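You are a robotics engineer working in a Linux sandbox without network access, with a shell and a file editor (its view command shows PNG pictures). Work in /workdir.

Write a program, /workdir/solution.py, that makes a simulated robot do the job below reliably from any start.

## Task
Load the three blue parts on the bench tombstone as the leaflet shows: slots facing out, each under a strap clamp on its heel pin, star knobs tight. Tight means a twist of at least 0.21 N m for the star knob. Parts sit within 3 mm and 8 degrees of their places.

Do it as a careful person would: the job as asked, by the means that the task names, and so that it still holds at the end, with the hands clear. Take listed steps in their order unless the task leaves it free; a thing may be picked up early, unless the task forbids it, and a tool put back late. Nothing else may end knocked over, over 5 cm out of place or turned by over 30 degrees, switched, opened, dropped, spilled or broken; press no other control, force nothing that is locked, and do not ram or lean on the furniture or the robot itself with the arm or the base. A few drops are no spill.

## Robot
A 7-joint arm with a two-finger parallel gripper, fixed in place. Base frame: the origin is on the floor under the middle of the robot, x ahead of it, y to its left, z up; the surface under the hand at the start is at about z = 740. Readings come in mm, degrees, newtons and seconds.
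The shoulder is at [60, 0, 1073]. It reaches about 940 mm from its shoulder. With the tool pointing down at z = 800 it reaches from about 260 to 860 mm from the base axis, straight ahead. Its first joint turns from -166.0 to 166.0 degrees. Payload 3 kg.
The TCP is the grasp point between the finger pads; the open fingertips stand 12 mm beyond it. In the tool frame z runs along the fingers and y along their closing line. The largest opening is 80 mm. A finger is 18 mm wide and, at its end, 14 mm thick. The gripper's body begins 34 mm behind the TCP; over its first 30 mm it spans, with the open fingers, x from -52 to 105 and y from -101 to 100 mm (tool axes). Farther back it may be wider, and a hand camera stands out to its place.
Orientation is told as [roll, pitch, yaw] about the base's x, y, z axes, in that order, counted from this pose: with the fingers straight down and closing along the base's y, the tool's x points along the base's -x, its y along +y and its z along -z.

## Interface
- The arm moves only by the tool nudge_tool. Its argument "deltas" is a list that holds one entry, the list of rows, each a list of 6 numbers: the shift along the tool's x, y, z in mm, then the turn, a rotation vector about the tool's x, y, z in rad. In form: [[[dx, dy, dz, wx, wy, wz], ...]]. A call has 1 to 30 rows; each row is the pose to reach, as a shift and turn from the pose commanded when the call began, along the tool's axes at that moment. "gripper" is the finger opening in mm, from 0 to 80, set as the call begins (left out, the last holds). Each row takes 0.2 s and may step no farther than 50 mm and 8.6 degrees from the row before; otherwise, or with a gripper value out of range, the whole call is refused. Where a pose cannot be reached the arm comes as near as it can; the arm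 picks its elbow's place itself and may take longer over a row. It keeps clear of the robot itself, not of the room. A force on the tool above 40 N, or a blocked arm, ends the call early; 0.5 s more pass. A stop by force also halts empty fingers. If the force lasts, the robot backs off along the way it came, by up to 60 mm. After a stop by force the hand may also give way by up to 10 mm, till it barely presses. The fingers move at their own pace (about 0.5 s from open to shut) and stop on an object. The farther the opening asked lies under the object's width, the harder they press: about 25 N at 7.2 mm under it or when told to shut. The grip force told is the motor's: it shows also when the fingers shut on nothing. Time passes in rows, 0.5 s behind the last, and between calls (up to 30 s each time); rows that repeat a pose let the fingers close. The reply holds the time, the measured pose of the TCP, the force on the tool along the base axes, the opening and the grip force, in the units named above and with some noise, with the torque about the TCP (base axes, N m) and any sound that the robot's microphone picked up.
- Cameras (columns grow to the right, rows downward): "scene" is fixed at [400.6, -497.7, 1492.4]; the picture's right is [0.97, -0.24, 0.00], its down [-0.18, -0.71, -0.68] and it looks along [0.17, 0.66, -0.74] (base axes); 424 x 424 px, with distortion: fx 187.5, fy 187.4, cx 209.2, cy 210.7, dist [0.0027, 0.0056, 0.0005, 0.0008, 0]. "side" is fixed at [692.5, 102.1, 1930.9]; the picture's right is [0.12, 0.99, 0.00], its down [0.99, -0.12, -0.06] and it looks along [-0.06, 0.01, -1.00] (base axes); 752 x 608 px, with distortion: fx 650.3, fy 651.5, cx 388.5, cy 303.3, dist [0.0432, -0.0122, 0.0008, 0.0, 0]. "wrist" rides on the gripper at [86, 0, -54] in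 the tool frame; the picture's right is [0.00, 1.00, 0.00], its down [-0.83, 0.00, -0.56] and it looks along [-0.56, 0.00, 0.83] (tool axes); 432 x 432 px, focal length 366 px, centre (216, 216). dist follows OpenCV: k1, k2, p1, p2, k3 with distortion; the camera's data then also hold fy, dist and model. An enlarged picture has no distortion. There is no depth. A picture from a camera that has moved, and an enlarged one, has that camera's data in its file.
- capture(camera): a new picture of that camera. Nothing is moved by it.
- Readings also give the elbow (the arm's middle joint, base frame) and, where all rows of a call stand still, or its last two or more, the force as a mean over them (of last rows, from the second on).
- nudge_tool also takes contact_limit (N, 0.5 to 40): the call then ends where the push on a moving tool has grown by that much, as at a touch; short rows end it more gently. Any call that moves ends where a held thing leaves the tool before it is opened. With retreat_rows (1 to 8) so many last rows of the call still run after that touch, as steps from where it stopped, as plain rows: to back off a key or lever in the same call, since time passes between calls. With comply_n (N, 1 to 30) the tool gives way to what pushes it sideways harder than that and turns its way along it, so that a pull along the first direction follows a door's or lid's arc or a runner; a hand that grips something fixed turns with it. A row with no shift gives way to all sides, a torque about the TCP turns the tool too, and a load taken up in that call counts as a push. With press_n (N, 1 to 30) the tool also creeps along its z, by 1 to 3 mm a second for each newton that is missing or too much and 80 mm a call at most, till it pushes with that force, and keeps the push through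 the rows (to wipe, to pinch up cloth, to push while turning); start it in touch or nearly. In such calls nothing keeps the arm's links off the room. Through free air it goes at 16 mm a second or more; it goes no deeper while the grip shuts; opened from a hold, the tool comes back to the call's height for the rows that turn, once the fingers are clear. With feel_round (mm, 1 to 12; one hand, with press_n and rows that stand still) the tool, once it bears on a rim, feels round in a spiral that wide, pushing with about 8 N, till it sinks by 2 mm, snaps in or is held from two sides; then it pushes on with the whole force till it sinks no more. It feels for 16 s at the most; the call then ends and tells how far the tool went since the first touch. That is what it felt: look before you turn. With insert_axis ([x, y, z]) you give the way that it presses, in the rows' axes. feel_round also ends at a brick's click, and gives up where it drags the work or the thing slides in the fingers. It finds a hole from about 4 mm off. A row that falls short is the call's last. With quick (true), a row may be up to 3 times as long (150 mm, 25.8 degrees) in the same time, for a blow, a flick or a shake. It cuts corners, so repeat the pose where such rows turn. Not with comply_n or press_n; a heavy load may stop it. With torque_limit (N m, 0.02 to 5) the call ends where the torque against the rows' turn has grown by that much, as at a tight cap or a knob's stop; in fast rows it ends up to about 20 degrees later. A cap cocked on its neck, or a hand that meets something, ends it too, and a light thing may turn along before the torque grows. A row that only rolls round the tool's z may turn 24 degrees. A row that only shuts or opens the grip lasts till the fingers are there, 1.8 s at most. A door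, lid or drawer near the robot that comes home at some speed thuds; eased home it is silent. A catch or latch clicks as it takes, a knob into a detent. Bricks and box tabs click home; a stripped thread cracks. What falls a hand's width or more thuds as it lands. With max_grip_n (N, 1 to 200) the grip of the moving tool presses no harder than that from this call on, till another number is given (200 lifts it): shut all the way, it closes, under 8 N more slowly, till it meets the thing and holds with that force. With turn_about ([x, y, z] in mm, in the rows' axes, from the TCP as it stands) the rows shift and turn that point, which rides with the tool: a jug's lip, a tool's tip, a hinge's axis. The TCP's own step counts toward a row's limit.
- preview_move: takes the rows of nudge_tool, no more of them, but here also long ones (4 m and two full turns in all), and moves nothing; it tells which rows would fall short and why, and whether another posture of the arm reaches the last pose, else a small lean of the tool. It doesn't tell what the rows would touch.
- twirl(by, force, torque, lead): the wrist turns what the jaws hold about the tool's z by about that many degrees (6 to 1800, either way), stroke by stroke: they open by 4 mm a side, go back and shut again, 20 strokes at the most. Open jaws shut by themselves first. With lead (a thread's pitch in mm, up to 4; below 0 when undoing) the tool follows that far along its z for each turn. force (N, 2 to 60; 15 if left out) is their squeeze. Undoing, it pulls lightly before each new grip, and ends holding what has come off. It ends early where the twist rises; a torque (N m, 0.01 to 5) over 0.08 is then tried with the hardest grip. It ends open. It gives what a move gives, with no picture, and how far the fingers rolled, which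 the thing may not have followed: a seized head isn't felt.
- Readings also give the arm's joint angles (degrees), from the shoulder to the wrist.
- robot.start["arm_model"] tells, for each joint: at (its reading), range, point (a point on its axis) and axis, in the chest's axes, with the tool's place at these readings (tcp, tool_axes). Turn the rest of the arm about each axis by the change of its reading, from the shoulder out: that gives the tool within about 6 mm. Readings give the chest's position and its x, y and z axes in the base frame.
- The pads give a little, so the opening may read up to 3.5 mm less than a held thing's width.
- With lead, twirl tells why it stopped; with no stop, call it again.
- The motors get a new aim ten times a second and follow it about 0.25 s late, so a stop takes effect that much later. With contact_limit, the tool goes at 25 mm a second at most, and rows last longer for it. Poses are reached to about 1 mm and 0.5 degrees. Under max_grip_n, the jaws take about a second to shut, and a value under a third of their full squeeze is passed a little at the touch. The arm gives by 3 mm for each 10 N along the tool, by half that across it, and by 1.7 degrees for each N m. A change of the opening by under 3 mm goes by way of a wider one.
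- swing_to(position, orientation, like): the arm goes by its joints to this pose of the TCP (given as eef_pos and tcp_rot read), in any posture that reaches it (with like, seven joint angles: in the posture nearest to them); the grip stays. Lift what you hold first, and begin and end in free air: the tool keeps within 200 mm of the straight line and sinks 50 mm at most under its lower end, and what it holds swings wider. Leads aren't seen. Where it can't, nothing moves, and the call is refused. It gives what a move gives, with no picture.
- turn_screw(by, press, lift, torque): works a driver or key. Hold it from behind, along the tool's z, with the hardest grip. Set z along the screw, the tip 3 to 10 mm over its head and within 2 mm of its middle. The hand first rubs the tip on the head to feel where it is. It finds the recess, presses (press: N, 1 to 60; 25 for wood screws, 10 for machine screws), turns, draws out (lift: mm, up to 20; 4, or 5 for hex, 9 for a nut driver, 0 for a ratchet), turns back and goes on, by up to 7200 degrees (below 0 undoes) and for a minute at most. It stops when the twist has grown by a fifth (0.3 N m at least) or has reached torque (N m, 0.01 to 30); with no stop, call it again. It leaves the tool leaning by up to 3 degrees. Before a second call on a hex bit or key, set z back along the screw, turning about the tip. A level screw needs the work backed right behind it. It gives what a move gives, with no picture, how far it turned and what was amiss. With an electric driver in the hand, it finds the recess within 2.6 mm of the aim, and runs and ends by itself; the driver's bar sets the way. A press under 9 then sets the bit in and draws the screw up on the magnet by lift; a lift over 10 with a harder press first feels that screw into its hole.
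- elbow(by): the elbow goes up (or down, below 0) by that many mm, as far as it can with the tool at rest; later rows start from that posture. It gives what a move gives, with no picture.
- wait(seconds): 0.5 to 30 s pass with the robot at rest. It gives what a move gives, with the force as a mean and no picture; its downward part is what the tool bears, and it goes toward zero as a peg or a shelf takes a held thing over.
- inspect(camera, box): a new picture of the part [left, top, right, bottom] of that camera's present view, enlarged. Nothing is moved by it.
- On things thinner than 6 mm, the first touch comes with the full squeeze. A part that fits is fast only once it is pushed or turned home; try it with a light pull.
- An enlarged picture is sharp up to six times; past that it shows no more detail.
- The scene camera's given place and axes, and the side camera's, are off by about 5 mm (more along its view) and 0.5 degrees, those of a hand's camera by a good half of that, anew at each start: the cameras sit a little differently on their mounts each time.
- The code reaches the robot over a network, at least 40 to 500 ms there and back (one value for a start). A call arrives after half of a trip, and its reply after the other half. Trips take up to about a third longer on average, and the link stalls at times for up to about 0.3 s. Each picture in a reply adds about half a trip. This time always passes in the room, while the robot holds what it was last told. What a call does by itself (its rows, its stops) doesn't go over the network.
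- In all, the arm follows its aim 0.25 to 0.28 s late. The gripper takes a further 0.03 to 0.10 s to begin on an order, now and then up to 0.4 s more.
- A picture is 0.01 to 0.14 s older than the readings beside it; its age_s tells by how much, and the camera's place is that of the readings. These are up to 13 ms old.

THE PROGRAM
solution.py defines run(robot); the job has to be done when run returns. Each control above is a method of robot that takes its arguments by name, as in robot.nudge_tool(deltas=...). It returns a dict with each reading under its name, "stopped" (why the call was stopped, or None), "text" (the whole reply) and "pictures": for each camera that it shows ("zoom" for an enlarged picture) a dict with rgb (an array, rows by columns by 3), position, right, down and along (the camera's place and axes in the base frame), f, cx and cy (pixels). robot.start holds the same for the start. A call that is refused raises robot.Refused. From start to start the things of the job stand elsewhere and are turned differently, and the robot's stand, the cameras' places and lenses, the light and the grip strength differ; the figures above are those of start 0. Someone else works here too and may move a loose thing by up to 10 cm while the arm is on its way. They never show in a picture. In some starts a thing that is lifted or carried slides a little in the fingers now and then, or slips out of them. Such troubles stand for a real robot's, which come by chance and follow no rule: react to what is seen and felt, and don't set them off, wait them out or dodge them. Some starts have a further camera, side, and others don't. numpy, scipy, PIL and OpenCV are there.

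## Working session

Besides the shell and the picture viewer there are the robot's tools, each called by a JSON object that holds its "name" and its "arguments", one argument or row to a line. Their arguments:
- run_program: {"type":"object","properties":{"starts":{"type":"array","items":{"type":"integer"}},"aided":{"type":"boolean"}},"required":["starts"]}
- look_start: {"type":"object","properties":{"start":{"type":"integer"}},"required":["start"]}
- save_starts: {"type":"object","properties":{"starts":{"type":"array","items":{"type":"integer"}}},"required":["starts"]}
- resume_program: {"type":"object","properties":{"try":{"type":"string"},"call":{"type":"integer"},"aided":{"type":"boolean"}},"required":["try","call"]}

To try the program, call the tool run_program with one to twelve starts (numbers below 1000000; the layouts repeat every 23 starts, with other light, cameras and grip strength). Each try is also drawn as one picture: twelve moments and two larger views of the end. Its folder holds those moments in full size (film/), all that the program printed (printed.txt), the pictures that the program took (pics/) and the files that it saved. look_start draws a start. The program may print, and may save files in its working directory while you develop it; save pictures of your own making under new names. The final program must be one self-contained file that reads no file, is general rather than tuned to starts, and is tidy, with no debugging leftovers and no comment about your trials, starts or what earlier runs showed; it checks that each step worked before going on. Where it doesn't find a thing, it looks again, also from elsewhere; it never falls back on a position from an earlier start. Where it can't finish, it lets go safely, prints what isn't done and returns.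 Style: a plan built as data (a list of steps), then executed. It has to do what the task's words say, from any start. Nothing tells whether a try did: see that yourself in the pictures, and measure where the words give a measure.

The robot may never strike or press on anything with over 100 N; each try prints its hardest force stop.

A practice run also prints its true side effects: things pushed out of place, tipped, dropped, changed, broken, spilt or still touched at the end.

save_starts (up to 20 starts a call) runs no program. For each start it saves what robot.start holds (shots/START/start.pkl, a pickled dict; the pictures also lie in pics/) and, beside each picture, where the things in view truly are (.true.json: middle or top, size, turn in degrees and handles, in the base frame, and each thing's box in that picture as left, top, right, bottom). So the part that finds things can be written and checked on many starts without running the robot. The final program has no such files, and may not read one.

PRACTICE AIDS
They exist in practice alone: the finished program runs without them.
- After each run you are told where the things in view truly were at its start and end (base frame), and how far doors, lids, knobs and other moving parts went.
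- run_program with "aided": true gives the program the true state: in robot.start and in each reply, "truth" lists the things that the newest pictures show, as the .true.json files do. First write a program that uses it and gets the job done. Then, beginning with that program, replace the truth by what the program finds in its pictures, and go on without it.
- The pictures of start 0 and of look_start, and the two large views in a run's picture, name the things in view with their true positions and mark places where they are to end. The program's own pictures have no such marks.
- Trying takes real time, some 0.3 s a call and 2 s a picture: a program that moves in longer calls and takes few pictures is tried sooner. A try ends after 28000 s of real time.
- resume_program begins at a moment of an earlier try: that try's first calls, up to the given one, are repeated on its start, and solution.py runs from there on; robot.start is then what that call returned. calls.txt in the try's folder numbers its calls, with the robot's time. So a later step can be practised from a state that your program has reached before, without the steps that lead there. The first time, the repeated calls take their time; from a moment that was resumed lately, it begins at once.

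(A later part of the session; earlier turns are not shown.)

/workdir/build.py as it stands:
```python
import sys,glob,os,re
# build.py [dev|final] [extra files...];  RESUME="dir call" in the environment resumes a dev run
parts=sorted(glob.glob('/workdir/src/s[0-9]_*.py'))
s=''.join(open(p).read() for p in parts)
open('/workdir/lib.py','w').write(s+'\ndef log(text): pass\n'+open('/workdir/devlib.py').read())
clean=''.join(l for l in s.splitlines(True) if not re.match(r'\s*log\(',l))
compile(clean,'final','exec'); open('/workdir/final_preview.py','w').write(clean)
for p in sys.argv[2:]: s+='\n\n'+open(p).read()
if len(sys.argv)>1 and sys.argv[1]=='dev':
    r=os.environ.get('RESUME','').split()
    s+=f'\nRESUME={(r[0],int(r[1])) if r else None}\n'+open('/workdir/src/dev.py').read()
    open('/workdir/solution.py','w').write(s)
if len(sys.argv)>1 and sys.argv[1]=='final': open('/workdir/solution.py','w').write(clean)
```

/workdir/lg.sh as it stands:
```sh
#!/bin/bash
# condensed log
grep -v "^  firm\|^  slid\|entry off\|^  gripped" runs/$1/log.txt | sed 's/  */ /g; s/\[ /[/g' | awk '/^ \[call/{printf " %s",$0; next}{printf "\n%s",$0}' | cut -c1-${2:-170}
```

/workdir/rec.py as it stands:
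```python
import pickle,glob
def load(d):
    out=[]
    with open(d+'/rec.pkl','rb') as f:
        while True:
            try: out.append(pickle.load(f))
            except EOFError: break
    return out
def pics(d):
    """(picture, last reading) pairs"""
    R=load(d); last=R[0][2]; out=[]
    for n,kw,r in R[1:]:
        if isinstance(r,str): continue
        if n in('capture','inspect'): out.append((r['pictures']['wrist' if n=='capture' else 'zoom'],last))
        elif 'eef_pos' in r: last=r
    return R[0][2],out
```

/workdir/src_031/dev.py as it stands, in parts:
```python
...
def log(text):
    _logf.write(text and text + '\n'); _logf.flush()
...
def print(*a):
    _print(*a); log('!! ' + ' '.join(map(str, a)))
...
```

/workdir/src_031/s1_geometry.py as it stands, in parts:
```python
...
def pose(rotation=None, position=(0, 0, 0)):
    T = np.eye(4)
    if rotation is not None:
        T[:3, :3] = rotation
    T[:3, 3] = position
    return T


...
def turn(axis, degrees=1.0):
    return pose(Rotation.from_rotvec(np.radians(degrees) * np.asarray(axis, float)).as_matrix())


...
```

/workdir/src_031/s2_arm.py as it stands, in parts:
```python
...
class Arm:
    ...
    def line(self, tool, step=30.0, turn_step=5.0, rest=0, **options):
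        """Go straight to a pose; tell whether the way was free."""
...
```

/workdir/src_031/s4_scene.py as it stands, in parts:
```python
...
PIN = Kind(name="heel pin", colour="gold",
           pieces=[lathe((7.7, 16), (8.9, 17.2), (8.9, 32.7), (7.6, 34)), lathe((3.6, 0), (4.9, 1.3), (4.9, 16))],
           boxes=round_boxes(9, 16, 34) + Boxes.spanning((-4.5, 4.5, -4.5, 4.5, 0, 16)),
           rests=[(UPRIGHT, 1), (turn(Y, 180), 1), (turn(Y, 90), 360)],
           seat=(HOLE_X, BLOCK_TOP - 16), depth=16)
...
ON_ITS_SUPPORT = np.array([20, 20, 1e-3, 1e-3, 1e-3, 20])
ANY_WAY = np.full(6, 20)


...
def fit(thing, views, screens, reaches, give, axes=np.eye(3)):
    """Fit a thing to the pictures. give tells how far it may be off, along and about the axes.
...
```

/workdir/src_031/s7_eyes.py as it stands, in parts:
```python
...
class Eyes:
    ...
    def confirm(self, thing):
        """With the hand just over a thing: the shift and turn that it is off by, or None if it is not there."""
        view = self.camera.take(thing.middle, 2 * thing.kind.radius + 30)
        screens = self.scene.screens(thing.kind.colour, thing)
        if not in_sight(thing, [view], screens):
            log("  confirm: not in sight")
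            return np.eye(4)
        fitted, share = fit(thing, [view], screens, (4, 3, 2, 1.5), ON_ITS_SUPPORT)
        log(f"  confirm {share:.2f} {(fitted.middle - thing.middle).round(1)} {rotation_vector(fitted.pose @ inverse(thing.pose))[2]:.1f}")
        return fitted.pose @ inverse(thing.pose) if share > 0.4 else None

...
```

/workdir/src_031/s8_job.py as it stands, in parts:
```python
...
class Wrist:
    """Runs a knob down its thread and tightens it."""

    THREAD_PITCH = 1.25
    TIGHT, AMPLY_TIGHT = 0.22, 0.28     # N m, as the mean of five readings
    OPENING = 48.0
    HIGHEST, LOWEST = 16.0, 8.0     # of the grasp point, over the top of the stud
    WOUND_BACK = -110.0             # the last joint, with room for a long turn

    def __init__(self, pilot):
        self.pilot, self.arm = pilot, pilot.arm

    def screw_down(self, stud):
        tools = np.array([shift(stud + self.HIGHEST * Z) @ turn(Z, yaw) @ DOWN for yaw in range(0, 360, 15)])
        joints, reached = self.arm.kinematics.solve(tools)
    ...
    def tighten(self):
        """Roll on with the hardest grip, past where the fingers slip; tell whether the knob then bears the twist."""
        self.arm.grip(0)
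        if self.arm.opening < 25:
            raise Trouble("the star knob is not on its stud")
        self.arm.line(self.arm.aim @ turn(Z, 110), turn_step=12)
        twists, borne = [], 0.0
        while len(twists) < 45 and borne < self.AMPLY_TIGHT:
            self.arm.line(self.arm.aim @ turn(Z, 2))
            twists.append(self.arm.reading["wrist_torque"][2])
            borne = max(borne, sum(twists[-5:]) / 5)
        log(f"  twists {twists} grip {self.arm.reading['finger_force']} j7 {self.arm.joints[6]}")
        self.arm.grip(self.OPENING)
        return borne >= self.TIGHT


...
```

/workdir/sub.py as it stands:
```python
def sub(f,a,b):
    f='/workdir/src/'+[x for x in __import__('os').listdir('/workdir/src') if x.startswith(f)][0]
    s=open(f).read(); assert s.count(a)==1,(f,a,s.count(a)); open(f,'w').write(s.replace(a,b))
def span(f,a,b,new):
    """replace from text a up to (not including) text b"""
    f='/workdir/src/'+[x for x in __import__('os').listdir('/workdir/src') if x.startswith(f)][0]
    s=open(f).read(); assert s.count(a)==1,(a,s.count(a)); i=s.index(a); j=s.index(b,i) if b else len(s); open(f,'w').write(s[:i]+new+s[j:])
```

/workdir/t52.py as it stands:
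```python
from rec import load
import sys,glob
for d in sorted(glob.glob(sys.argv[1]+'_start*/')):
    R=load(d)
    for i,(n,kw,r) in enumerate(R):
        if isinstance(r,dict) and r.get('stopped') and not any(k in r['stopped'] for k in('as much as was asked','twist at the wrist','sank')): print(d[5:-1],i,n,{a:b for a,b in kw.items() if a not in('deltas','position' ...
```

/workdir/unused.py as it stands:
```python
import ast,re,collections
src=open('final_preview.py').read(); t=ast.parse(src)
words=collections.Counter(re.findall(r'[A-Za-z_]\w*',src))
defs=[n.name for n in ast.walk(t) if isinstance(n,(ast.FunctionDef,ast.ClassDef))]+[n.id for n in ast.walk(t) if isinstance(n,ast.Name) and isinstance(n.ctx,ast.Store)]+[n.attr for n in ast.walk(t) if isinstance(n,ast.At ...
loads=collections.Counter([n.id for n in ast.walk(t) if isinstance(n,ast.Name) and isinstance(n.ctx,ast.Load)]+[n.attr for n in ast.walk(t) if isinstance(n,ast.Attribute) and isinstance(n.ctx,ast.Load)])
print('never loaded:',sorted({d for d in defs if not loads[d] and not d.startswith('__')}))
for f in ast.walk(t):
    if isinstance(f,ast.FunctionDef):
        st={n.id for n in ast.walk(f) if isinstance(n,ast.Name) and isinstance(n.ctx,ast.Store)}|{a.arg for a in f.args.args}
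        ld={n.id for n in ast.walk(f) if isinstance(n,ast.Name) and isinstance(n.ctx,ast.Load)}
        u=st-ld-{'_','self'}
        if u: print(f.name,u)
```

```bash
cd /workdir && export OMP_NUM_THREADS=1 OPENBLAS_NUM_THREADS=1; python3 - <<'E'
from sub import *
sub('s7','''        fitted, share = fit(thing, [view], screens, (4, 3, 2, 1.5), ON_ITS_SUPPORT)
''','''        is_round = thing.kind is PIN and abs(thing.pose[2, 2]) > 0.95
        fitted, share = fit(thing, [view], screens, (4, 3, 2, 1.5), UNTURNED if is_round else ON_ITS_SUPPORT)
''')
sub('s4','''ANY_WAY = np.full(6, 20)
''','''UNTURNED = np.array([20, 20, 1e-3, 1e-3, 1e-3, 1e-3])
ANY_WAY = np.full(6, 20)
''')
sub('s8','''        self.arm.line(self.arm.aim @ turn(Z, 110), turn_step=12)
''','''        self.arm.line(self.arm.aim @ turn(Z, 110), turn_step=12, torque_limit=self.FIRMEST)
''')
sub('s8','''    TIGHT, AMPLY_TIGHT = 0.22, 0.28     # N m, as the mean of five readings
''','''    TIGHT, AMPLY_TIGHT = 0.22, 0.28     # N m, as the mean of five readings
    FIRMEST = 0.6                       # N m
''')
sub('s8','''        twists, borne = [], 0.0
''','''        log(f"  roll {self.arm.stopped} j7 {self.arm.joints[6]}")
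        twists, borne = [], 0.0
''')
E
python3 build.py dev; python3 unused.py; python3 -c "print([n%23 for n in (161,162,163,167,169,170,171,175,176,180,181,182)])"
```

```text
never loaded: ['_', 'run', 'withdraw']
[0, 1, 2, 6, 8, 9, 10, 14, 15, 19, 20, 21]
```

{"name": "run_program", "arguments": {
  "starts": [161,162,163,167,169,170,171,175,176,180,181,182]
}}

```text
start 161: the program ran to its end; ended at 1520 s after 584 calls; force stops 0; side effects: none; picture: runs/032_start161/film.png
truly, at the start (base frame, mm): blue part middle [780.0, 286.0, 792.0], turned -103.0 degrees; heel pin middle [759.0, -91.0, 757.0], turned -56.0 degrees; strap clamp middle [505.0, 1.0, 748.0], turned 7.0 degrees; blue part middle [611.0, 483.0, 792.0], turned -86.0 degrees; heel pin middle [541.0, -400.0, 757.0], turned 15.0 degrees; strap clamp middle [404.0, -79.0, 748.0], turned -110.0 degrees; blue part middle [658.0, 397.0, 804.0], turned 86.0 degrees; heel pin middle [724.0, -172.0, 757.0], turned 29.0 degrees; strap clamp middle [755.0, -279.0, 748.0], turned 22.0 degrees; star knob middle [820.0, -163.0, 750.0], turned -80.0 degrees; star knob middle [831.0, -280.0, 750.0], turned -17.0 degrees; star knob middle [448.0, -176.0, 750.0], turned -90.0 degrees
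truly, at the end (base frame, mm): blue part middle [636.0, 20.0, 850.0], turned -91.0 degrees; heel pin middle [696.0, 20.0, 889.0], turned -5.0 degrees; strap clamp middle [666.0, 20.0, 910.0], turned -90.0 degrees; blue part middle [636.0, 200.0, 850.0], turned -90.0 degrees; heel pin middle [696.0, 110.0, 889.0], turned -94.0 degrees; strap clamp middle [667.0, 200.0, 910.0], turned -90.0 degrees; blue part middle [636.0, 110.0, 850.0], turned -90.0 degrees; heel pin middle [696.0, 200.0, 889.0], turned -42.0 degrees; strap clamp middle [667.0, 111.0, 910.0], turned -90.0 degrees; star knob middle [666.0, 110.0, 928.0], turned 17.0 degrees; star knob middle [666.0, 20.0, 928.0], turned 75.0 degrees; star knob middle [666.0, 200.0, 928.0], turned 18.0 degrees
load strap clamp at the left station: the strap clamp did not come up well
load star knob at the middle station: something is in the way
load star knob at the middle station: something is in the way
load star knob at the middle station: something is in the way
load star knob at the middle station: something is in the way
load star knob at the middle station: something is in the way
load star knob at the middle station: something is in the way
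load star knob at the right station: the star knob did not come up well
The tombstone is loaded and the knobs are tight.

start 162: the program ran to its end; ended at 1521 s after 500 calls; force stops 0; side effects: none; picture: runs/032_start162/film.png
truly, at the start (base frame, mm): blue part middle [879.0, 345.0, 792.0], turned 102.0 degrees; heel pin middle [850.0, -321.0, 757.0], turned 117.0 degrees; strap clamp middle [490.0, -83.0, 748.0], turned 6.0 degrees; blue part middle [616.0, 387.0, 804.0], turned -31.0 degrees; heel pin middle [600.0, -103.0, 757.0], turned -148.0 degrees; strap clamp middle [753.0, -315.0, 748.0], turned 7.0 degrees; blue part middle [707.0, 449.0, 804.0], turned 122.0 degrees; heel pin middle [539.0, 29.0, 757.0], turned -158.0 degrees; strap clamp middle [648.0, -216.0, 748.0], turned -116.0 degrees; star knob middle [744.0, -229.0, 750.0], turned -24.0 degrees; star knob middle [816.0, 96.0, 750.0], turned -130.0 degrees; star knob middle [567.0, -346.0, 750.0], turned -49.0 degrees
truly, at the end (base frame, mm): blue part middle [685.0, 20.0, 850.0], turned -90.0 degrees; heel pin middle [746.0, 20.0, 889.0], turned -57.0 degrees; strap clamp middle [718.0, 19.0, 910.0], turned -90.0 degrees; blue part middle [685.0, 200.0, 850.0], turned -90.0 degrees; heel pin middle [746.0, 200.0, 889.0], turned 21.0 degrees; strap clamp middle [717.0, 200.0, 910.0], turned -90.0 degrees; blue part middle [685.0, 110.0, 850.0], turned -90.0 degrees; heel pin middle [746.0, 110.0, 889.0], turned -113.0 degrees; strap clamp middle [718.0, 110.0, 910.0], turned -90.0 degrees; star knob middle [716.0, 200.0, 928.0], turned 16.0 degrees; star knob middle [716.0, 20.0, 928.0], turned -102.0 degrees; star knob middle [716.0, 110.0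, 928.0], turned -47.0 degrees
load strap clamp at the right station: the strap clamp is not where it was
The tombstone is loaded and the knobs are tight.

start 163: the program ran to its end; ended at 1343 s after 477 calls; force stops 0; side effects: none; picture: runs/032_start163/film.png
truly, at the start (base frame, mm): blue part middle [726.0, -373.0, 792.0], turned 159.0 degrees; heel pin middle [481.0, -161.0, 757.0], turned 31.0 degrees; strap clamp middle [199.0, -617.0, 748.0], turned -85.0 degrees; blue part middle [732.0, -177.0, 792.0], turned -44.0 degrees; heel pin middle [424.0, -718.0, 757.0], turned 101.0 degrees; strap clamp middle [175.0, -497.0, 748.0], turned 52.0 degrees; blue part middle [775.0, -235.0, 792.0], turned 122.0 degrees; heel pin middle [663.0, -355.0, 757.0], turned 97.0 degrees; strap clamp middle [338.0, -619.0, 748.0], turned -145.0 degrees; star knob middle [249.0, -677.0, 750.0], turned -38.0 degrees; star knob middle [463.0, -609.0, 750.0], turned -69.0 degrees; star knob middle [614.0, -420.0, 750.0], turned 38.0 degrees
truly, at the end (base frame, mm): blue part middle [464.0, -364.0, 850.0], turned -135.0 degrees; heel pin middle [570.0, -343.0, 889.0], turned -6.0 degrees; strap clamp middle [549.0, -323.0, 910.0], turned -135.0 degrees; blue part middle [591.0, -237.0, 850.0], turned -135.0 degrees; heel pin middle [634.0, -280.0, 889.0], turned 57.0 degrees; strap clamp middle [486.0, -387.0, 910.0], turned -135.0 degrees; blue part middle [527.0, -301.0, 850.0], turned -135.0 degrees; heel pin middle [506.0, -408.0, 889.0], turned -112.0 degrees; strap clamp middle [613.0, -259.0, 910.0], turned -136.0 degrees; star knob middle [612.0, -259.0, 928.0], turned 93.0 degrees; star knob middle [549.0, -322.0, 928.0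], turned 88.0 degrees; star knob middle [485.0, -386.0, 928.0], turned 153.0 degrees
The tombstone is loaded and the knobs are tight.

start 167: the program ran to its end; ended at 1582 s after 494 calls; force stops 0; side effects: none; picture: runs/032_start167/film.png
truly, at the start (base frame, mm): blue part middle [867.0, 374.0, 754.0], turned 108.0 degrees; heel pin middle [513.0, -359.0, 757.0], turned 166.0 degrees; strap clamp middle [634.0, -337.0, 748.0], turned -161.0 degrees; blue part middle [686.0, 445.0, 754.0], turned -1.0 degrees; heel pin middle [813.0, -264.0, 757.0], turned 69.0 degrees; strap clamp middle [523.0, -263.0, 748.0], turned 143.0 degrees; blue part middle [813.0, 61.0, 792.0], turned 168.0 degrees; heel pin middle [585.0, -422.0, 757.0], turned -179.0 degrees; strap clamp middle [421.0, -322.0, 748.0], turned -132.0 degrees; star knob middle [634.0, -530.0, 750.0], turned -27.0 degrees; star knob middle [759.0, -334.0, 750.0], turned -43.0 degrees; star knob middle [719.0, -422.0, 750.0], turned 51.0 degrees
truly, at the end (base frame, mm): blue part middle [636.0, -80.0, 850.0], turned 90.0 degrees; heel pin middle [696.0, 100.0, 889.0], turned 41.0 degrees; strap clamp middle [668.0, 10.0, 910.0], turned -90.0 degrees; blue part middle [636.0, 100.0, 850.0], turned 90.0 degrees; heel pin middle [696.0, -80.0, 889.0], turned -146.0 degrees; strap clamp middle [667.0, -80.0, 910.0], turned -90.0 degrees; blue part middle [636.0, 10.0, 850.0], turned -90.0 degrees; heel pin middle [696.0, 10.0, 889.0], turned -3.0 degrees; strap clamp middle [666.0, 100.0, 910.0], turned -90.0 degrees; star knob middle [666.0, -80.0, 928.0], turned 135.0 degrees; star knob middle [666.0, 100.0, 928.0], turned -165.0 degrees; star knob middle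 [666.0, 10.0, 928.0], turned -165.0 degrees
The tombstone is loaded and the knobs are tight.

start 169: the program ran to its end; ended at 1468 s after 559 calls; force stops 0; side effects: none; picture: runs/032_start169/film.png
truly, at the start (base frame, mm): blue part middle [727.0, -120.0, 792.0], turned 38.0 degrees; heel pin middle [795.0, -344.0, 757.0], turned -93.0 degrees; strap clamp middle [541.0, -584.0, 748.0], turned 57.0 degrees; blue part middle [862.0, -37.0, 792.0], turned -71.0 degrees; heel pin middle [580.0, -552.0, 757.0], turned -65.0 degrees; strap clamp middle [359.0, -582.0, 748.0], turned 38.0 degrees; blue part middle [730.0, -8.0, 792.0], turned -48.0 degrees; heel pin middle [749.0, -370.0, 757.0], turned 53.0 degrees; strap clamp middle [358.0, -464.0, 748.0], turned 175.0 degrees; star knob middle [682.0, -459.0, 750.0], turned 94.0 degrees; star knob middle [322.0, -719.0, 750.0], turned 101.0 degrees; star knob middle [336.0, -347.0, 750.0], turned -76.0 degrees
truly, at the end (base frame, mm): blue part middle [598.0, -301.0, 850.0], turned -135.0 degrees; heel pin middle [577.0, -407.0, 889.0], turned 148.0 degrees; strap clamp middle [621.0, -322.0, 910.0], turned -135.0 degrees; blue part middle [534.0, -364.0, 850.0], turned -135.0 degrees; heel pin middle [641.0, -344.0, 889.0], turned -145.0 degrees; strap clamp middle [684.0, -260.0, 910.0], turned -135.0 degrees; blue part middle [662.0, -237.0, 850.0], turned -135.0 degrees; heel pin middle [704.0, -280.0, 889.0], turned -103.0 degrees; strap clamp middle [557.0, -386.0, 910.0], turned -135.0 degrees; star knob middle [556.0, -386.0, 928.0], turned -29.0 degrees; star knob middle [683.0, -259.0, 928.0], turned 93.0 degrees; star knob middle [619.0, -322.0, 928.0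], turned 154.0 degrees
load blue part at the right station: the blue part did not come up well
load heel pin at the middle station: the heel pin did not come up well
The tombstone is loaded and the knobs are tight.

start 170: the program ran to its end; ended at 1353 s after 460 calls; force stops 0; side effects: none; picture: runs/032_start170/film.png
truly, at the start (base frame, mm): blue part middle [776.0, 348.0, 792.0], turned 127.0 degrees; heel pin middle [750.0, -520.0, 757.0], turned -50.0 degrees; strap clamp middle [470.0, -236.0, 748.0], turned 34.0 degrees; blue part middle [481.0, 98.0, 792.0], turned -155.0 degrees; heel pin middle [626.0, -255.0, 757.0], turned -108.0 degrees; strap clamp middle [481.0, -529.0, 748.0], turned -27.0 degrees; blue part middle [558.0, 279.0, 804.0], turned -49.0 degrees; heel pin middle [795.0, 142.0, 757.0], turned 31.0 degrees; strap clamp middle [539.0, -330.0, 748.0], turned 95.0 degrees; star knob middle [734.0, -211.0, 750.0], turned 139.0 degrees; star knob middle [730.0, -97.0, 750.0], turned -127.0 degrees; star knob middle [674.0, -317.0, 750.0], turned -67.0 degrees
truly, at the end (base frame, mm): blue part middle [586.0, -80.0, 850.0], turned -90.0 degrees; heel pin middle [646.0, -80.0, 889.0], turned 125.0 degrees; strap clamp middle [617.0, 10.0, 910.0], turned -90.0 degrees; blue part middle [586.0, 10.0, 850.0], turned -90.0 degrees; heel pin middle [646.0, 100.0, 889.0], turned 12.0 degrees; strap clamp middle [617.0, 100.0, 910.0], turned -90.0 degrees; blue part middle [585.0, 100.0, 850.0], turned -91.0 degrees; heel pin middle [646.0, 10.0, 889.0], turned 93.0 degrees; strap clamp middle [618.0, -79.0, 910.0], turned -90.0 degrees; star knob middle [616.0, 100.0, 928.0], turned 74.0 degrees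; star knob middle [616.0, -80.0, 928.0], turned -106.0 degrees; star knob middle [616.0, 10.0, 928.0], turned 132.0 degrees
The tombstone is loaded and the knobs are tight.

start 171: the program ran to its end; ended at 1654 s after 579 calls; force stops 1, the hardest at 40 N; side effects: none; picture: runs/032_start171/film.png
truly, at the start (base frame, mm): blue part middle [556.0, 488.0, 792.0], turned 27.0 degrees; heel pin middle [721.0, -169.0, 757.0], turned -30.0 degrees; strap clamp middle [544.0, 92.0, 748.0], turned -170.0 degrees; blue part middle [789.0, 277.0, 792.0], turned 52.0 degrees; heel pin middle [419.0, -197.0, 757.0], turned 93.0 degrees; strap clamp middle [676.0, -271.0, 748.0], turned -61.0 degrees; blue part middle [863.0, 333.0, 766.0], turned 162.0 degrees; heel pin middle [729.0, -84.0, 757.0], turned -113.0 degrees; strap clamp middle [646.0, -437.0, 748.0], turned 95.0 degrees; star knob middle [814.0, 77.0, 750.0], turned 137.0 degrees; star knob middle [841.0, -285.0, 750.0], turned 56.0 degrees; star knob middle [810.0, -58.0, 750.0], turned 43.0 degrees
truly, at the end (base frame, mm): blue part middle [636.0, 110.0, 850.0], turned -90.0 degrees; heel pin middle [696.0, 200.0, 889.0], turned -139.0 degrees; strap clamp middle [668.0, 20.0, 910.0], turned -90.0 degrees; blue part middle [636.0, 200.0, 850.0], turned -90.0 degrees; heel pin middle [696.0, 110.0, 889.0], turned 144.0 degrees; strap clamp middle [668.0, 111.0, 910.0], turned -90.0 degrees; blue part middle [635.0, 20.0, 850.0], turned 90.0 degrees; heel pin middle [696.0, 20.0, 889.0], turned -57.0 degrees; strap clamp middle [667.0, 201.0, 910.0], turned -90.0 degrees; star knob middle [666.0, 200.0, 928.0], turned 80.0 degrees; star knob middle [666.0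, 20.0, 928.0], turned 133.0 degrees; star knob middle [666.0, 110.0, 928.0], turned -49.0 degrees
The tombstone is loaded and the knobs are tight.

start 175: the program ran to its end; ended at 1269 s after 459 calls; force stops 0; side effects: none; picture: runs/032_start175/film.png
truly, at the start (base frame, mm): blue part middle [614.0, 340.0, 804.0], turned -18.0 degrees; heel pin middle [733.0, 108.0, 757.0], turned 72.0 degrees; strap clamp middle [749.0, -249.0, 748.0], turned -46.0 degrees; blue part middle [823.0, 382.0, 766.0], turned -5.0 degrees; heel pin middle [506.0, 4.0, 757.0], turned 71.0 degrees; strap clamp middle [620.0, -419.0, 748.0], turned -46.0 degrees; blue part middle [464.0, 300.0, 792.0], turned 9.0 degrees; heel pin middle [441.0, -189.0, 757.0], turned 54.0 degrees; strap clamp middle [464.0, -127.0, 748.0], turned -122.0 degrees; star knob middle [745.0, -341.0, 750.0], turned -171.0 degrees; star knob middle [769.0, -108.0, 750.0], turned 59.0 degrees; star knob middle [544.0, -370.0, 750.0], turned -128.0 degrees
truly, at the end (base frame, mm): blue part middle [586.0, 150.0, 850.0], turned -90.0 degrees; heel pin middle [646.0, 150.0, 889.0], turned 66.0 degrees; strap clamp middle [616.0, -30.0, 910.0], turned -90.0 degrees; blue part middle [586.0, -30.0, 850.0], turned 90.0 degrees; heel pin middle [646.0, -30.0, 889.0], turned 116.0 degrees; strap clamp middle [617.0, 60.0, 910.0], turned -90.0 degrees; blue part middle [586.0, 60.0, 850.0], turned -90.0 degrees; heel pin middle [646.0, 60.0, 889.0], turned 129.0 degrees; strap clamp middle [616.0, 150.0, 910.0], turned -90.0 degrees; star knob middle [616.0, 150.0, 928.0], turned -43.0 degrees; star knob middle [616.0, -30.0, 928.0], turned 134.0 degrees; star knob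 middle [616.0, 60.0, 928.0], turned 16.0 degrees
load strap clamp at the right station: the strap clamp is not where it was
The tombstone is loaded and the knobs are tight.

start 176: the program ran to its end; ended at 1542 s after 601 calls; force stops 0; side effects: none; picture: runs/032_start176/film.png
truly, at the start (base frame, mm): blue part middle [708.0, 387.0, 804.0], turned -134.0 degrees; heel pin middle [865.0, -81.0, 757.0], turned 60.0 degrees; strap clamp middle [644.0, -223.0, 748.0], turned -12.0 degrees; blue part middle [638.0, 399.0, 804.0], turned -125.0 degrees; heel pin middle [820.0, 112.0, 757.0], turned 116.0 degrees; strap clamp middle [726.0, -219.0, 748.0], turned 66.0 degrees; blue part middle [813.0, 184.0, 792.0], turned -112.0 degrees; heel pin middle [628.0, -151.0, 757.0], turned -124.0 degrees; strap clamp middle [783.0, -347.0, 748.0], turned -105.0 degrees; star knob middle [539.0, 72.0, 750.0], turned -35.0 degrees; star knob middle [505.0, -274.0, 750.0], turned -146.0 degrees; star knob middle [731.0, -407.0, 750.0], turned -87.0 degrees
truly, at the end (base frame, mm): blue part middle [635.0, 110.0, 850.0], turned -90.0 degrees; heel pin middle [696.0, 110.0, 889.0], turned 36.0 degrees; strap clamp middle [666.0, 199.0, 910.0], turned -90.0 degrees; blue part middle [636.0, 20.0, 850.0], turned -90.0 degrees; heel pin middle [696.0, 20.0, 889.0], turned 71.0 degrees; strap clamp middle [666.0, 111.0, 910.0], turned -90.0 degrees; blue part middle [635.0, 200.0, 850.0], turned -90.0 degrees; heel pin middle [696.0, 200.0, 889.0], turned -57.0 degrees; strap clamp middle [666.0, 21.0, 910.0], turned -90.0 degrees; star knob middle [666.0, 20.0, 928.0], turned 11.0 degrees; star knob middle [666.0, 110.0, 928.0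], turned 16.0 degrees; star knob middle [666.0, 200.0, 928.0], turned -44.0 degrees
load heel pin at the middle station: the arm was stopped on its way (the held thing left the tool; the commanded pose is now the measured one)
load heel pin at the right station: the heel pin is not where it was
load star knob at the left station: the star knob did not come up well
The tombstone is loaded and the knobs are tight.

start 180: the program ran to its end; ended at 1271 s after 454 calls; force stops 0; side effects: none; picture: runs/032_start180/film.png
truly, at the start (base frame, mm): blue part middle [757.0, 314.0, 792.0], turned -79.0 degrees; heel pin middle [496.0, 18.0, 757.0], turned -104.0 degrees; strap clamp middle [793.0, -50.0, 748.0], turned -94.0 degrees; blue part middle [674.0, 328.0, 792.0], turned -142.0 degrees; heel pin middle [795.0, -106.0, 757.0], turned 32.0 degrees; strap clamp middle [752.0, -409.0, 748.0], turned 62.0 degrees; blue part middle [680.0, 505.0, 792.0], turned -173.0 degrees; heel pin middle [547.0, -136.0, 757.0], turned 156.0 degrees; strap clamp middle [522.0, -72.0, 748.0], turned 58.0 degrees; star knob middle [783.0, -152.0, 750.0], turned -175.0 degrees; star knob middle [795.0, 160.0, 750.0], turned 101.0 degrees; star knob middle [451.0, -204.0, 750.0], turned 7.0 degrees
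truly, at the end (base frame, mm): blue part middle [636.0, 110.0, 850.0], turned -90.0 degrees; heel pin middle [696.0, 110.0, 889.0], turned 135.0 degrees; strap clamp middle [667.0, 200.0, 910.0], turned -90.0 degrees; blue part middle [636.0, 200.0, 850.0], turned -90.0 degrees; heel pin middle [696.0, 200.0, 889.0], turned 117.0 degrees; strap clamp middle [667.0, 110.0, 910.0], turned -90.0 degrees; blue part middle [636.0, 20.0, 850.0], turned -90.0 degrees; heel pin middle [696.0, 20.0, 889.0], turned 122.0 degrees; strap clamp middle [668.0, 20.0, 910.0], turned -90.0 degrees; star knob middle [666.0, 20.0, 928.0], turned -163.0 degrees; star knob middle [666.0, 110.0, 928.0], turned 133.0 degrees; star knob middle [666.0, 200.0, 928.0], turned 16.0 degrees
The tombstone is loaded and the knobs are tight.

start 181: the program ran to its end; ended at 1421 s after 527 calls; force stops 0; side effects: none; picture: runs/032_start181/film.png
truly, at the start (base frame, mm): blue part middle [702.0, 332.0, 792.0], turned -178.0 degrees; heel pin middle [462.0, -201.0, 757.0], turned -43.0 degrees; strap clamp middle [802.0, -3.0, 748.0], turned 78.0 degrees; blue part middle [626.0, 506.0, 792.0], turned 165.0 degrees; heel pin middle [515.0, 224.0, 757.0], turned -34.0 degrees; strap clamp middle [697.0, -243.0, 748.0], turned 12.0 degrees; blue part middle [534.0, 288.0, 792.0], turned -109.0 degrees; heel pin middle [779.0, -236.0, 757.0], turned 25.0 degrees; strap clamp middle [807.0, -106.0, 748.0], turned -132.0 degrees; star knob middle [606.0, -230.0, 750.0], turned 97.0 degrees; star knob middle [646.0, -335.0, 750.0], turned -140.0 degrees; star knob middle [798.0, -340.0, 750.0], turned -1.0 degrees
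truly, at the end (base frame, mm): blue part middle [635.0, 20.0, 850.0], turned -90.0 degrees; heel pin middle [696.0, 200.0, 889.0], turned -144.0 degrees; strap clamp middle [667.0, 20.0, 910.0], turned -90.0 degrees; blue part middle [636.0, 110.0, 850.0], turned -90.0 degrees; heel pin middle [696.0, 20.0, 889.0], turned -148.0 degrees; strap clamp middle [668.0, 109.0, 910.0], turned -90.0 degrees; blue part middle [635.0, 200.0, 850.0], turned -90.0 degrees; heel pin middle [696.0, 110.0, 889.0], turned -98.0 degrees; strap clamp middle [668.0, 200.0, 910.0], turned -90.0 degrees; star knob middle [666.0, 110.0, 928.0], turned -105.0 degrees; star knob middle [666.0, 200.0, 928.0], turned -103.0 degrees; star knob middle [666.0, 20.0, 928.0], turned 17.0 degrees
load strap clamp at the left station: the strap clamp did not come up well
load strap clamp at the left station: the strap clamp did not come up well
The tombstone is loaded and the knobs are tight.

start 182: the program ran to its end; ended at 1500 s after 526 calls; force stops 0; side effects: none; picture: runs/032_start182/film.png
truly, at the start (base frame, mm): blue part middle [449.0, 446.0, 766.0], turned 18.0 degrees; heel pin middle [772.0, 149.0, 757.0], turned 117.0 degrees; strap clamp middle [652.0, -184.0, 748.0], turned 86.0 degrees; blue part middle [630.0, 361.0, 775.0], turned -162.0 degrees; heel pin middle [508.0, 2.0, 757.0], turned -5.0 degrees; strap clamp middle [449.0, -77.0, 748.0], turned 6.0 degrees; blue part middle [761.0, 398.0, 792.0], turned 93.0 degrees; heel pin middle [602.0, -135.0, 757.0], turned -6.0 degrees; strap clamp middle [628.0, -334.0, 748.0], turned 24.0 degrees; star knob middle [786.0, -52.0, 750.0], turned -180.0 degrees; star knob middle [805.0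, -277.0, 750.0], turned -155.0 degrees; star knob middle [746.0, -128.0, 750.0], turned 118.0 degrees
truly, at the end (base frame, mm): blue part middle [585.0, 250.0, 850.0], turned -92.0 degrees; heel pin middle [646.0, 250.0, 889.0], turned -89.0 degrees; strap clamp middle [618.0, 69.0, 910.0], turned -91.0 degrees; blue part middle [586.0, 70.0, 850.0], turned -90.0 degrees; heel pin middle [646.0, 70.0, 889.0], turned 170.0 degrees; strap clamp middle [617.0, 160.0, 910.0], turned -90.0 degrees; blue part middle [585.0, 160.0, 850.0], turned -90.0 degrees; heel pin middle [646.0, 160.0, 889.0], turned -90.0 degrees; strap clamp middle [618.0, 250.0, 910.0], turned -90.0 degrees; star knob middle [616.0, 250.0, 928.0], turned -41.0 degrees; star knob middle [616.0, 70.0, 928.0], turned -41.0 degrees; star knob middle [616.0, 160.0, 928.0], turned -100.0 degrees
The tombstone is loaded and the knobs are tight.
```

```bash
cd /workdir && export OMP_NUM_THREADS=1 OPENBLAS_NUM_THREADS=1; cp -r src src_032; python3 t52.py runs/032; grep -l CRASH runs/032*/log.txt; ./lg.sh 032_start161 190 | awk '/did not come up well/{f=1} f' | head -75
```

```text
032_start161 231 nudge_tool {} [405.5, -78.6, 833.6] stopped in row 7: the held thing left the tool; the commanded pose is 
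032_start161 407 nudge_tool {'torque_limit': 0.6} [666.0, 110.3, 933.8] stopped in row 3: the torque grew by the amount asked; the commanded p
032_start161 458 nudge_tool {'torque_limit': 0.6} [665.9, 199.7, 934.0] stopped in row 4: the torque grew by the amount asked; the commanded p
032_start161 499 nudge_tool {} [450.3, -329.9, 842.0] stopped in row 8: the held thing left the tool; the commanded pose is 
032_start161 567 nudge_tool {'torque_limit': 0.6} [666.3, 19.9, 934.8] stopped in row 3: the torque grew by the amount asked; the commanded p
032_start162 363 nudge_tool {'torque_limit': 0.6} [716.0, 110.0, 935.2] stopped in row 4: the torque grew by the amount asked; the commanded p
032_start162 411 nudge_tool {'torque_limit': 0.6} [716.0, 199.7, 934.6] stopped in row 4: the torque grew by the amount asked; the commanded p
032_start162 482 nudge_tool {'torque_limit': 0.6} [716.0, 19.9, 934.2] stopped in row 3: the torque grew by the amount asked; the commanded p
032_start163 342 nudge_tool {'torque_limit': 0.6} [549.0, -322.3, 934.5] stopped in row 7: the torque grew by the amount asked; the commanded p
032_start163 390 nudge_tool {'torque_limit': 0.6} [612.4, -258.8, 934.0] stopped in row 3: the torque grew by the amount asked; the commanded p
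032_start163 460 nudge_tool {'torque_limit': 0.6} [485.1, -386.1, 934.5] stopped in row 4: the torque grew by the amount asked; the commanded p
032_start167 380 nudge_tool {'torque_limit': 0.6} [666.0, 9.9, 934.4] stopped in row 6: the torque grew by the amount asked; the commanded p
032_start167 429 nudge_tool {'torque_limit': 0.6} [665.9, 99.6, 934.3] stopped in row 6: the torque grew by the amount asked; the commanded p
032_start167 477 nudge_tool {'torque_limit': 0.6} [665.9, -80.1, 933.9] stopped in row 5: the torque grew by the amount asked; the commanded p
032_start169 99 nudge_tool {} [862.4, -36.9, 934.7] stopped in row 9: the held thing left the tool; the commanded pose is 
032_start169 196 nudge_tool {} [156.8, -480.8, 894.3] stopped in row 9: the held thing left the tool; the commanded pose is 
032_start169 423 nudge_tool {'torque_limit': 0.6} [619.7, -322.0, 933.5] stopped in row 3: the torque grew by the amount asked; the commanded p
032_start169 471 nudge_tool {'torque_limit': 0.6} [682.6, -259.3, 934.0] stopped in row 4: the torque grew by the amount asked; the commanded p
032_start169 542 nudge_tool {'torque_limit': 0.6} [555.3, -386.2, 933.6] stopped in row 6: the torque grew by the amount asked; the commanded p
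032_start170 326 nudge_tool {'torque_limit': 0.6} [615.9, 10.3, 934.9] stopped in row 3: the torque grew by the amount asked; the commanded p
032_start170 375 nudge_tool {'torque_limit': 0.6} [616.0, 100.0, 934.9] stopped in row 4: the torque grew by the amount asked; the commanded p
032_start170 443 nudge_tool {'torque_limit': 0.6} [616.2, -79.5, 934.5] stopped in row 5: the torque grew by the amount asked; the commanded p
032_start171 313 nudge_tool {'press_n': 10, 'insert_axis': [-5.977926407838228e-09, -1.693006777868311e-08, 0.9999999999999994]} [531.7, 104.0, 768.2] stopped in row 3: the force on the tool passed its limit at 40 N (the 
032_start171 494 nudge_tool {'torque_limit': 0.6} [665.9, 200.3, 933.8] stopped in row 4: the torque grew by the amount asked; the commanded p
032_start171 562 nudge_tool {'torque_limit': 0.6} [666.3, 20.7, 934.1] stopped in row 6: the torque grew by the amount asked; the commanded p
032_start175 344 nudge_tool {'torque_limit': 0.6} [616.0, 59.4, 933.9] stopped in row 3: the torque grew by the amount asked; the commanded p
032_start175 394 nudge_tool {'torque_limit': 0.6} [616.1, 149.6, 934.2] stopped in row 4: the torque grew by the amount asked; the commanded p
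032_start175 441 nudge_tool {'torque_limit': 0.6} [616.0, -30.1, 934.7] stopped in row 6: the torque grew by the amount asked; the commanded p
032_start176 131 swing_to {} [780.8, 114.7, 940.4] the held thing left the tool; the commanded pose is now the measured o
032_start176 408 nudge_tool {'torque_limit': 0.6} [665.7, 109.6, 934.0] stopped in row 6: the torque grew by the amount asked; the commanded p
032_start176 426 nudge_tool {} [540.5, 73.2, 840.0] stopped in row 8: the held thing left the tool; the commanded pose is 
032_start176 495 nudge_tool {'torque_limit': 0.6} [665.9, 199.6, 933.9] stopped in row 4: the torque grew by the amount asked; the commanded p
032_start176 584 nudge_tool {'torque_limit': 0.6} [666.2, 20.3, 934.1] stopped in row 6: the torque grew by the amount asked; the commanded p
032_start180 335 nudge_tool {'torque_limit': 0.6} [666.2, 110.4, 933.7] stopped in row 7: the torque grew by the amount asked; the commanded p
032_start180 437 nudge_tool {'torque_limit': 0.6} [665.8, 19.7, 933.9] stopped in row 3: the torque grew by the amount asked; the commanded p
032_start181 226 nudge_tool {} [807.4, -107.7, 851.6] stopped in row 8: the held thing left the tool; the commanded pose is 
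032_start181 267 nudge_tool {} [774.1, 2.5, 866.1] stopped in row 9: the held thing left the tool; the commanded pose is 
032_start181 439 nudge_tool {'torque_limit': 0.6} [666.0, 199.5, 934.4] stopped in row 4: the torque grew by the amount asked; the commanded p
032_start182 415 nudge_tool {'torque_limit': 0.6} [616.1, 159.4, 934.3] stopped in row 4: the torque grew by the amount asked; the commanded p
032_start182 508 nudge_tool {'torque_limit': 0.6} [616.0, 70.2, 934.5] stopped in row 3: the torque grew by the amount asked; the commanded p
!! load strap clamp at the left station: the strap clamp did not come up well
load strap clamp at the left station (494 s)  [call 231]
 blue part 0.0 0.76 [0.3 0. -1. ] 0.3
 blue part 90.0 0.84 [0.4 -0.2 -0.5] 0.4
 blue part -90.0 0.77 [-0.6 0.6 0.7] -0.7
 heel pin 90.0 0.70 [-0. -0.3 0.1] -5.9
 heel pin -90.0 0.73 [0.2 0. -0.2] 1.3
 strap clamp 0.0 0.75 [0.1 0.7 -1. ] -0.2
survey lamp [505 1 748] 0 | knob [819 -163 750] 0 | knob [831 -281 751] 0 | knob [447 -176 751] 0 | lamp [405 -78 748] 0
load strap clamp at the left station (528 s)  [call 258]
 strap clamp at [405.3 -78.1 748. ] cost 1.0 lean 7 grasp [2.8 0. 14.4]
 confirm 0.86 [-0.5 -0.2 -0. ] -0.0
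 left 0.2 early 0.0 off [0. 0.2 0.2] force [-0.5, 0.0, 0.1]
load strap clamp at the right station (576 s)  [call 282]
 strap clamp at [504.8 1. 748. ] cost 1.3 lean 0 grasp [2. 0. 14.5]
 confirm 0.90 [0. -0.1 -0. ] 0.2
 left -0.1 early 0.0 off [0.3 0.7 -0.1] force [0.8, -0.2, 3.8]
inspect strap clamp (616 s)  [call 306]
 blue part 0.0 0.71 [-0.1 -0.2 -1.5] -0.1
 blue part 90.0 0.80 [0.1 -0.2 -1.2] 0.3
 blue part -90.0 0.74 [-0.1 -0.2 -1.5] -1.0
 strap clamp 0.0 0.74 [0.1 0.6 -0.9] -0.2
 strap clamp 90.0 0.75 [0.3 0.1 -1. ] -0.1
 strap clamp -90.0 0.76 [-0.3 0.3 -0.7] 0.3
load star knob at the middle station (631 s)  [call 315]
 star knob at [447.7 -175.6 750.5] cost 0.0 lean 0 grasp [0. 0. 15.5]
 confirm 0.97 [0.4 0.2 0. ] 0.0
 in hand: not in sight
!! load star knob at the middle station: something is in the way
load star knob at the middle station (669 s)  [call 332]
load star knob at the middle station (671 s)  [call 334]
 in hand: not in sight
!! load star knob at the middle station: something is in the way
load star knob at the middle station (673 s)  [call 337]
load star knob at the middle station (675 s)  [call 339]
 in hand: not in sight
!! load star knob at the middle station: something is in the way
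load star knob at the middle station (678 s)  [call 342]
load star knob at the middle station (680 s)  [call 344]
 in hand: not in sight
 staging at [450. -330. 740.]
!! load star knob at the middle station: something is in the way
load star knob at the middle station (693 s)  [call 349]
load star knob at the middle station (696 s)  [call 351]
 in hand: not in sight
 staging at [450. -330. 740.]
!! load star knob at the middle station: something is in the way
load star knob at the middle station (703 s)  [call 354]
load star knob at the middle station (706 s)  [call 356]
 in hand: not in sight
 staging at [450. -330. 740.]
!! load star knob at the middle station: something is in the way
load star knob at the middle station (713 s)  [call 359]
load star knob at the middle station (716 s)  [call 361]
load star knob at the middle station (728 s)  [call 366]
 star knob at [819.6 -163. 750.5] cost 0.0 lean 0 grasp [0. 0. 15.5]
 confirm 0.99 [0.1 0.5 -0. ] 0.3
 in hand: not in sight
 left -0.1 early 0.0 off [-0.4 0.1 -0.1] force [0.9, 0.7, -0.2]
 pulled 0.0 from 941.1 [2.3, 2.1, -4.2] None -58.6
tighten star knob at the middle station (780 s)  [call 392]
 twirl [665.9 109.9 938.3] 854.0 [42.4 24. -34.4 111.7 17.7 49. 118.7] None 1140.0
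 twirl [666.2 110.1 934.4] 935.9 [15.4 20.8 -5.3 111.6 1.9 47.8 -47. ] the twist at the wrist rose to the torque asked for 951.0
 roll stopped in row 3: the torque grew by the amount asked; the commanded pose is now the measured one j7 -84.6
 twists [0.6, 0.57, 0.5] grip 38.2 j7 -80.6
load star knob at the left station (949 s)  [call 412]
 star knob at [449.8 -330. 750.5] cost 0.0 lean 0 grasp [0. 0. 15.5]
 confirm 0.99 [-0. -0.9 -0. ] -0.4
 in hand: not in sight
 left -1.1 early 0.0 off [-0.4 0.2 -1.1] force [1.9, 2.3, -2.4]
 pulled 0.0 from 939.5 [-0.9, -0.1, -1.2] stopped in row 10: the force on the tool changed by as much as was asked; the commanded pose now lies on the row's line, as far along as the tool go
tighten star knob at the left station (1006 s)  [call 443]
 twirl [666.4 200.7 938.3] 1080.8 [54.9 30.3 -40.9 105.5 24.5 52.9 118.7] None 1150.0
 twirl [665.9 200.1 936.4] 1153.1 [24.8 24. -7.1 106.5 3.4 49.5 52.6] the twist at the wrist rose to the torque asked for 890.0
 roll stopped in row 4: the torque grew by the amount asked; the commanded pose is now the measured one j7 -72.9
```

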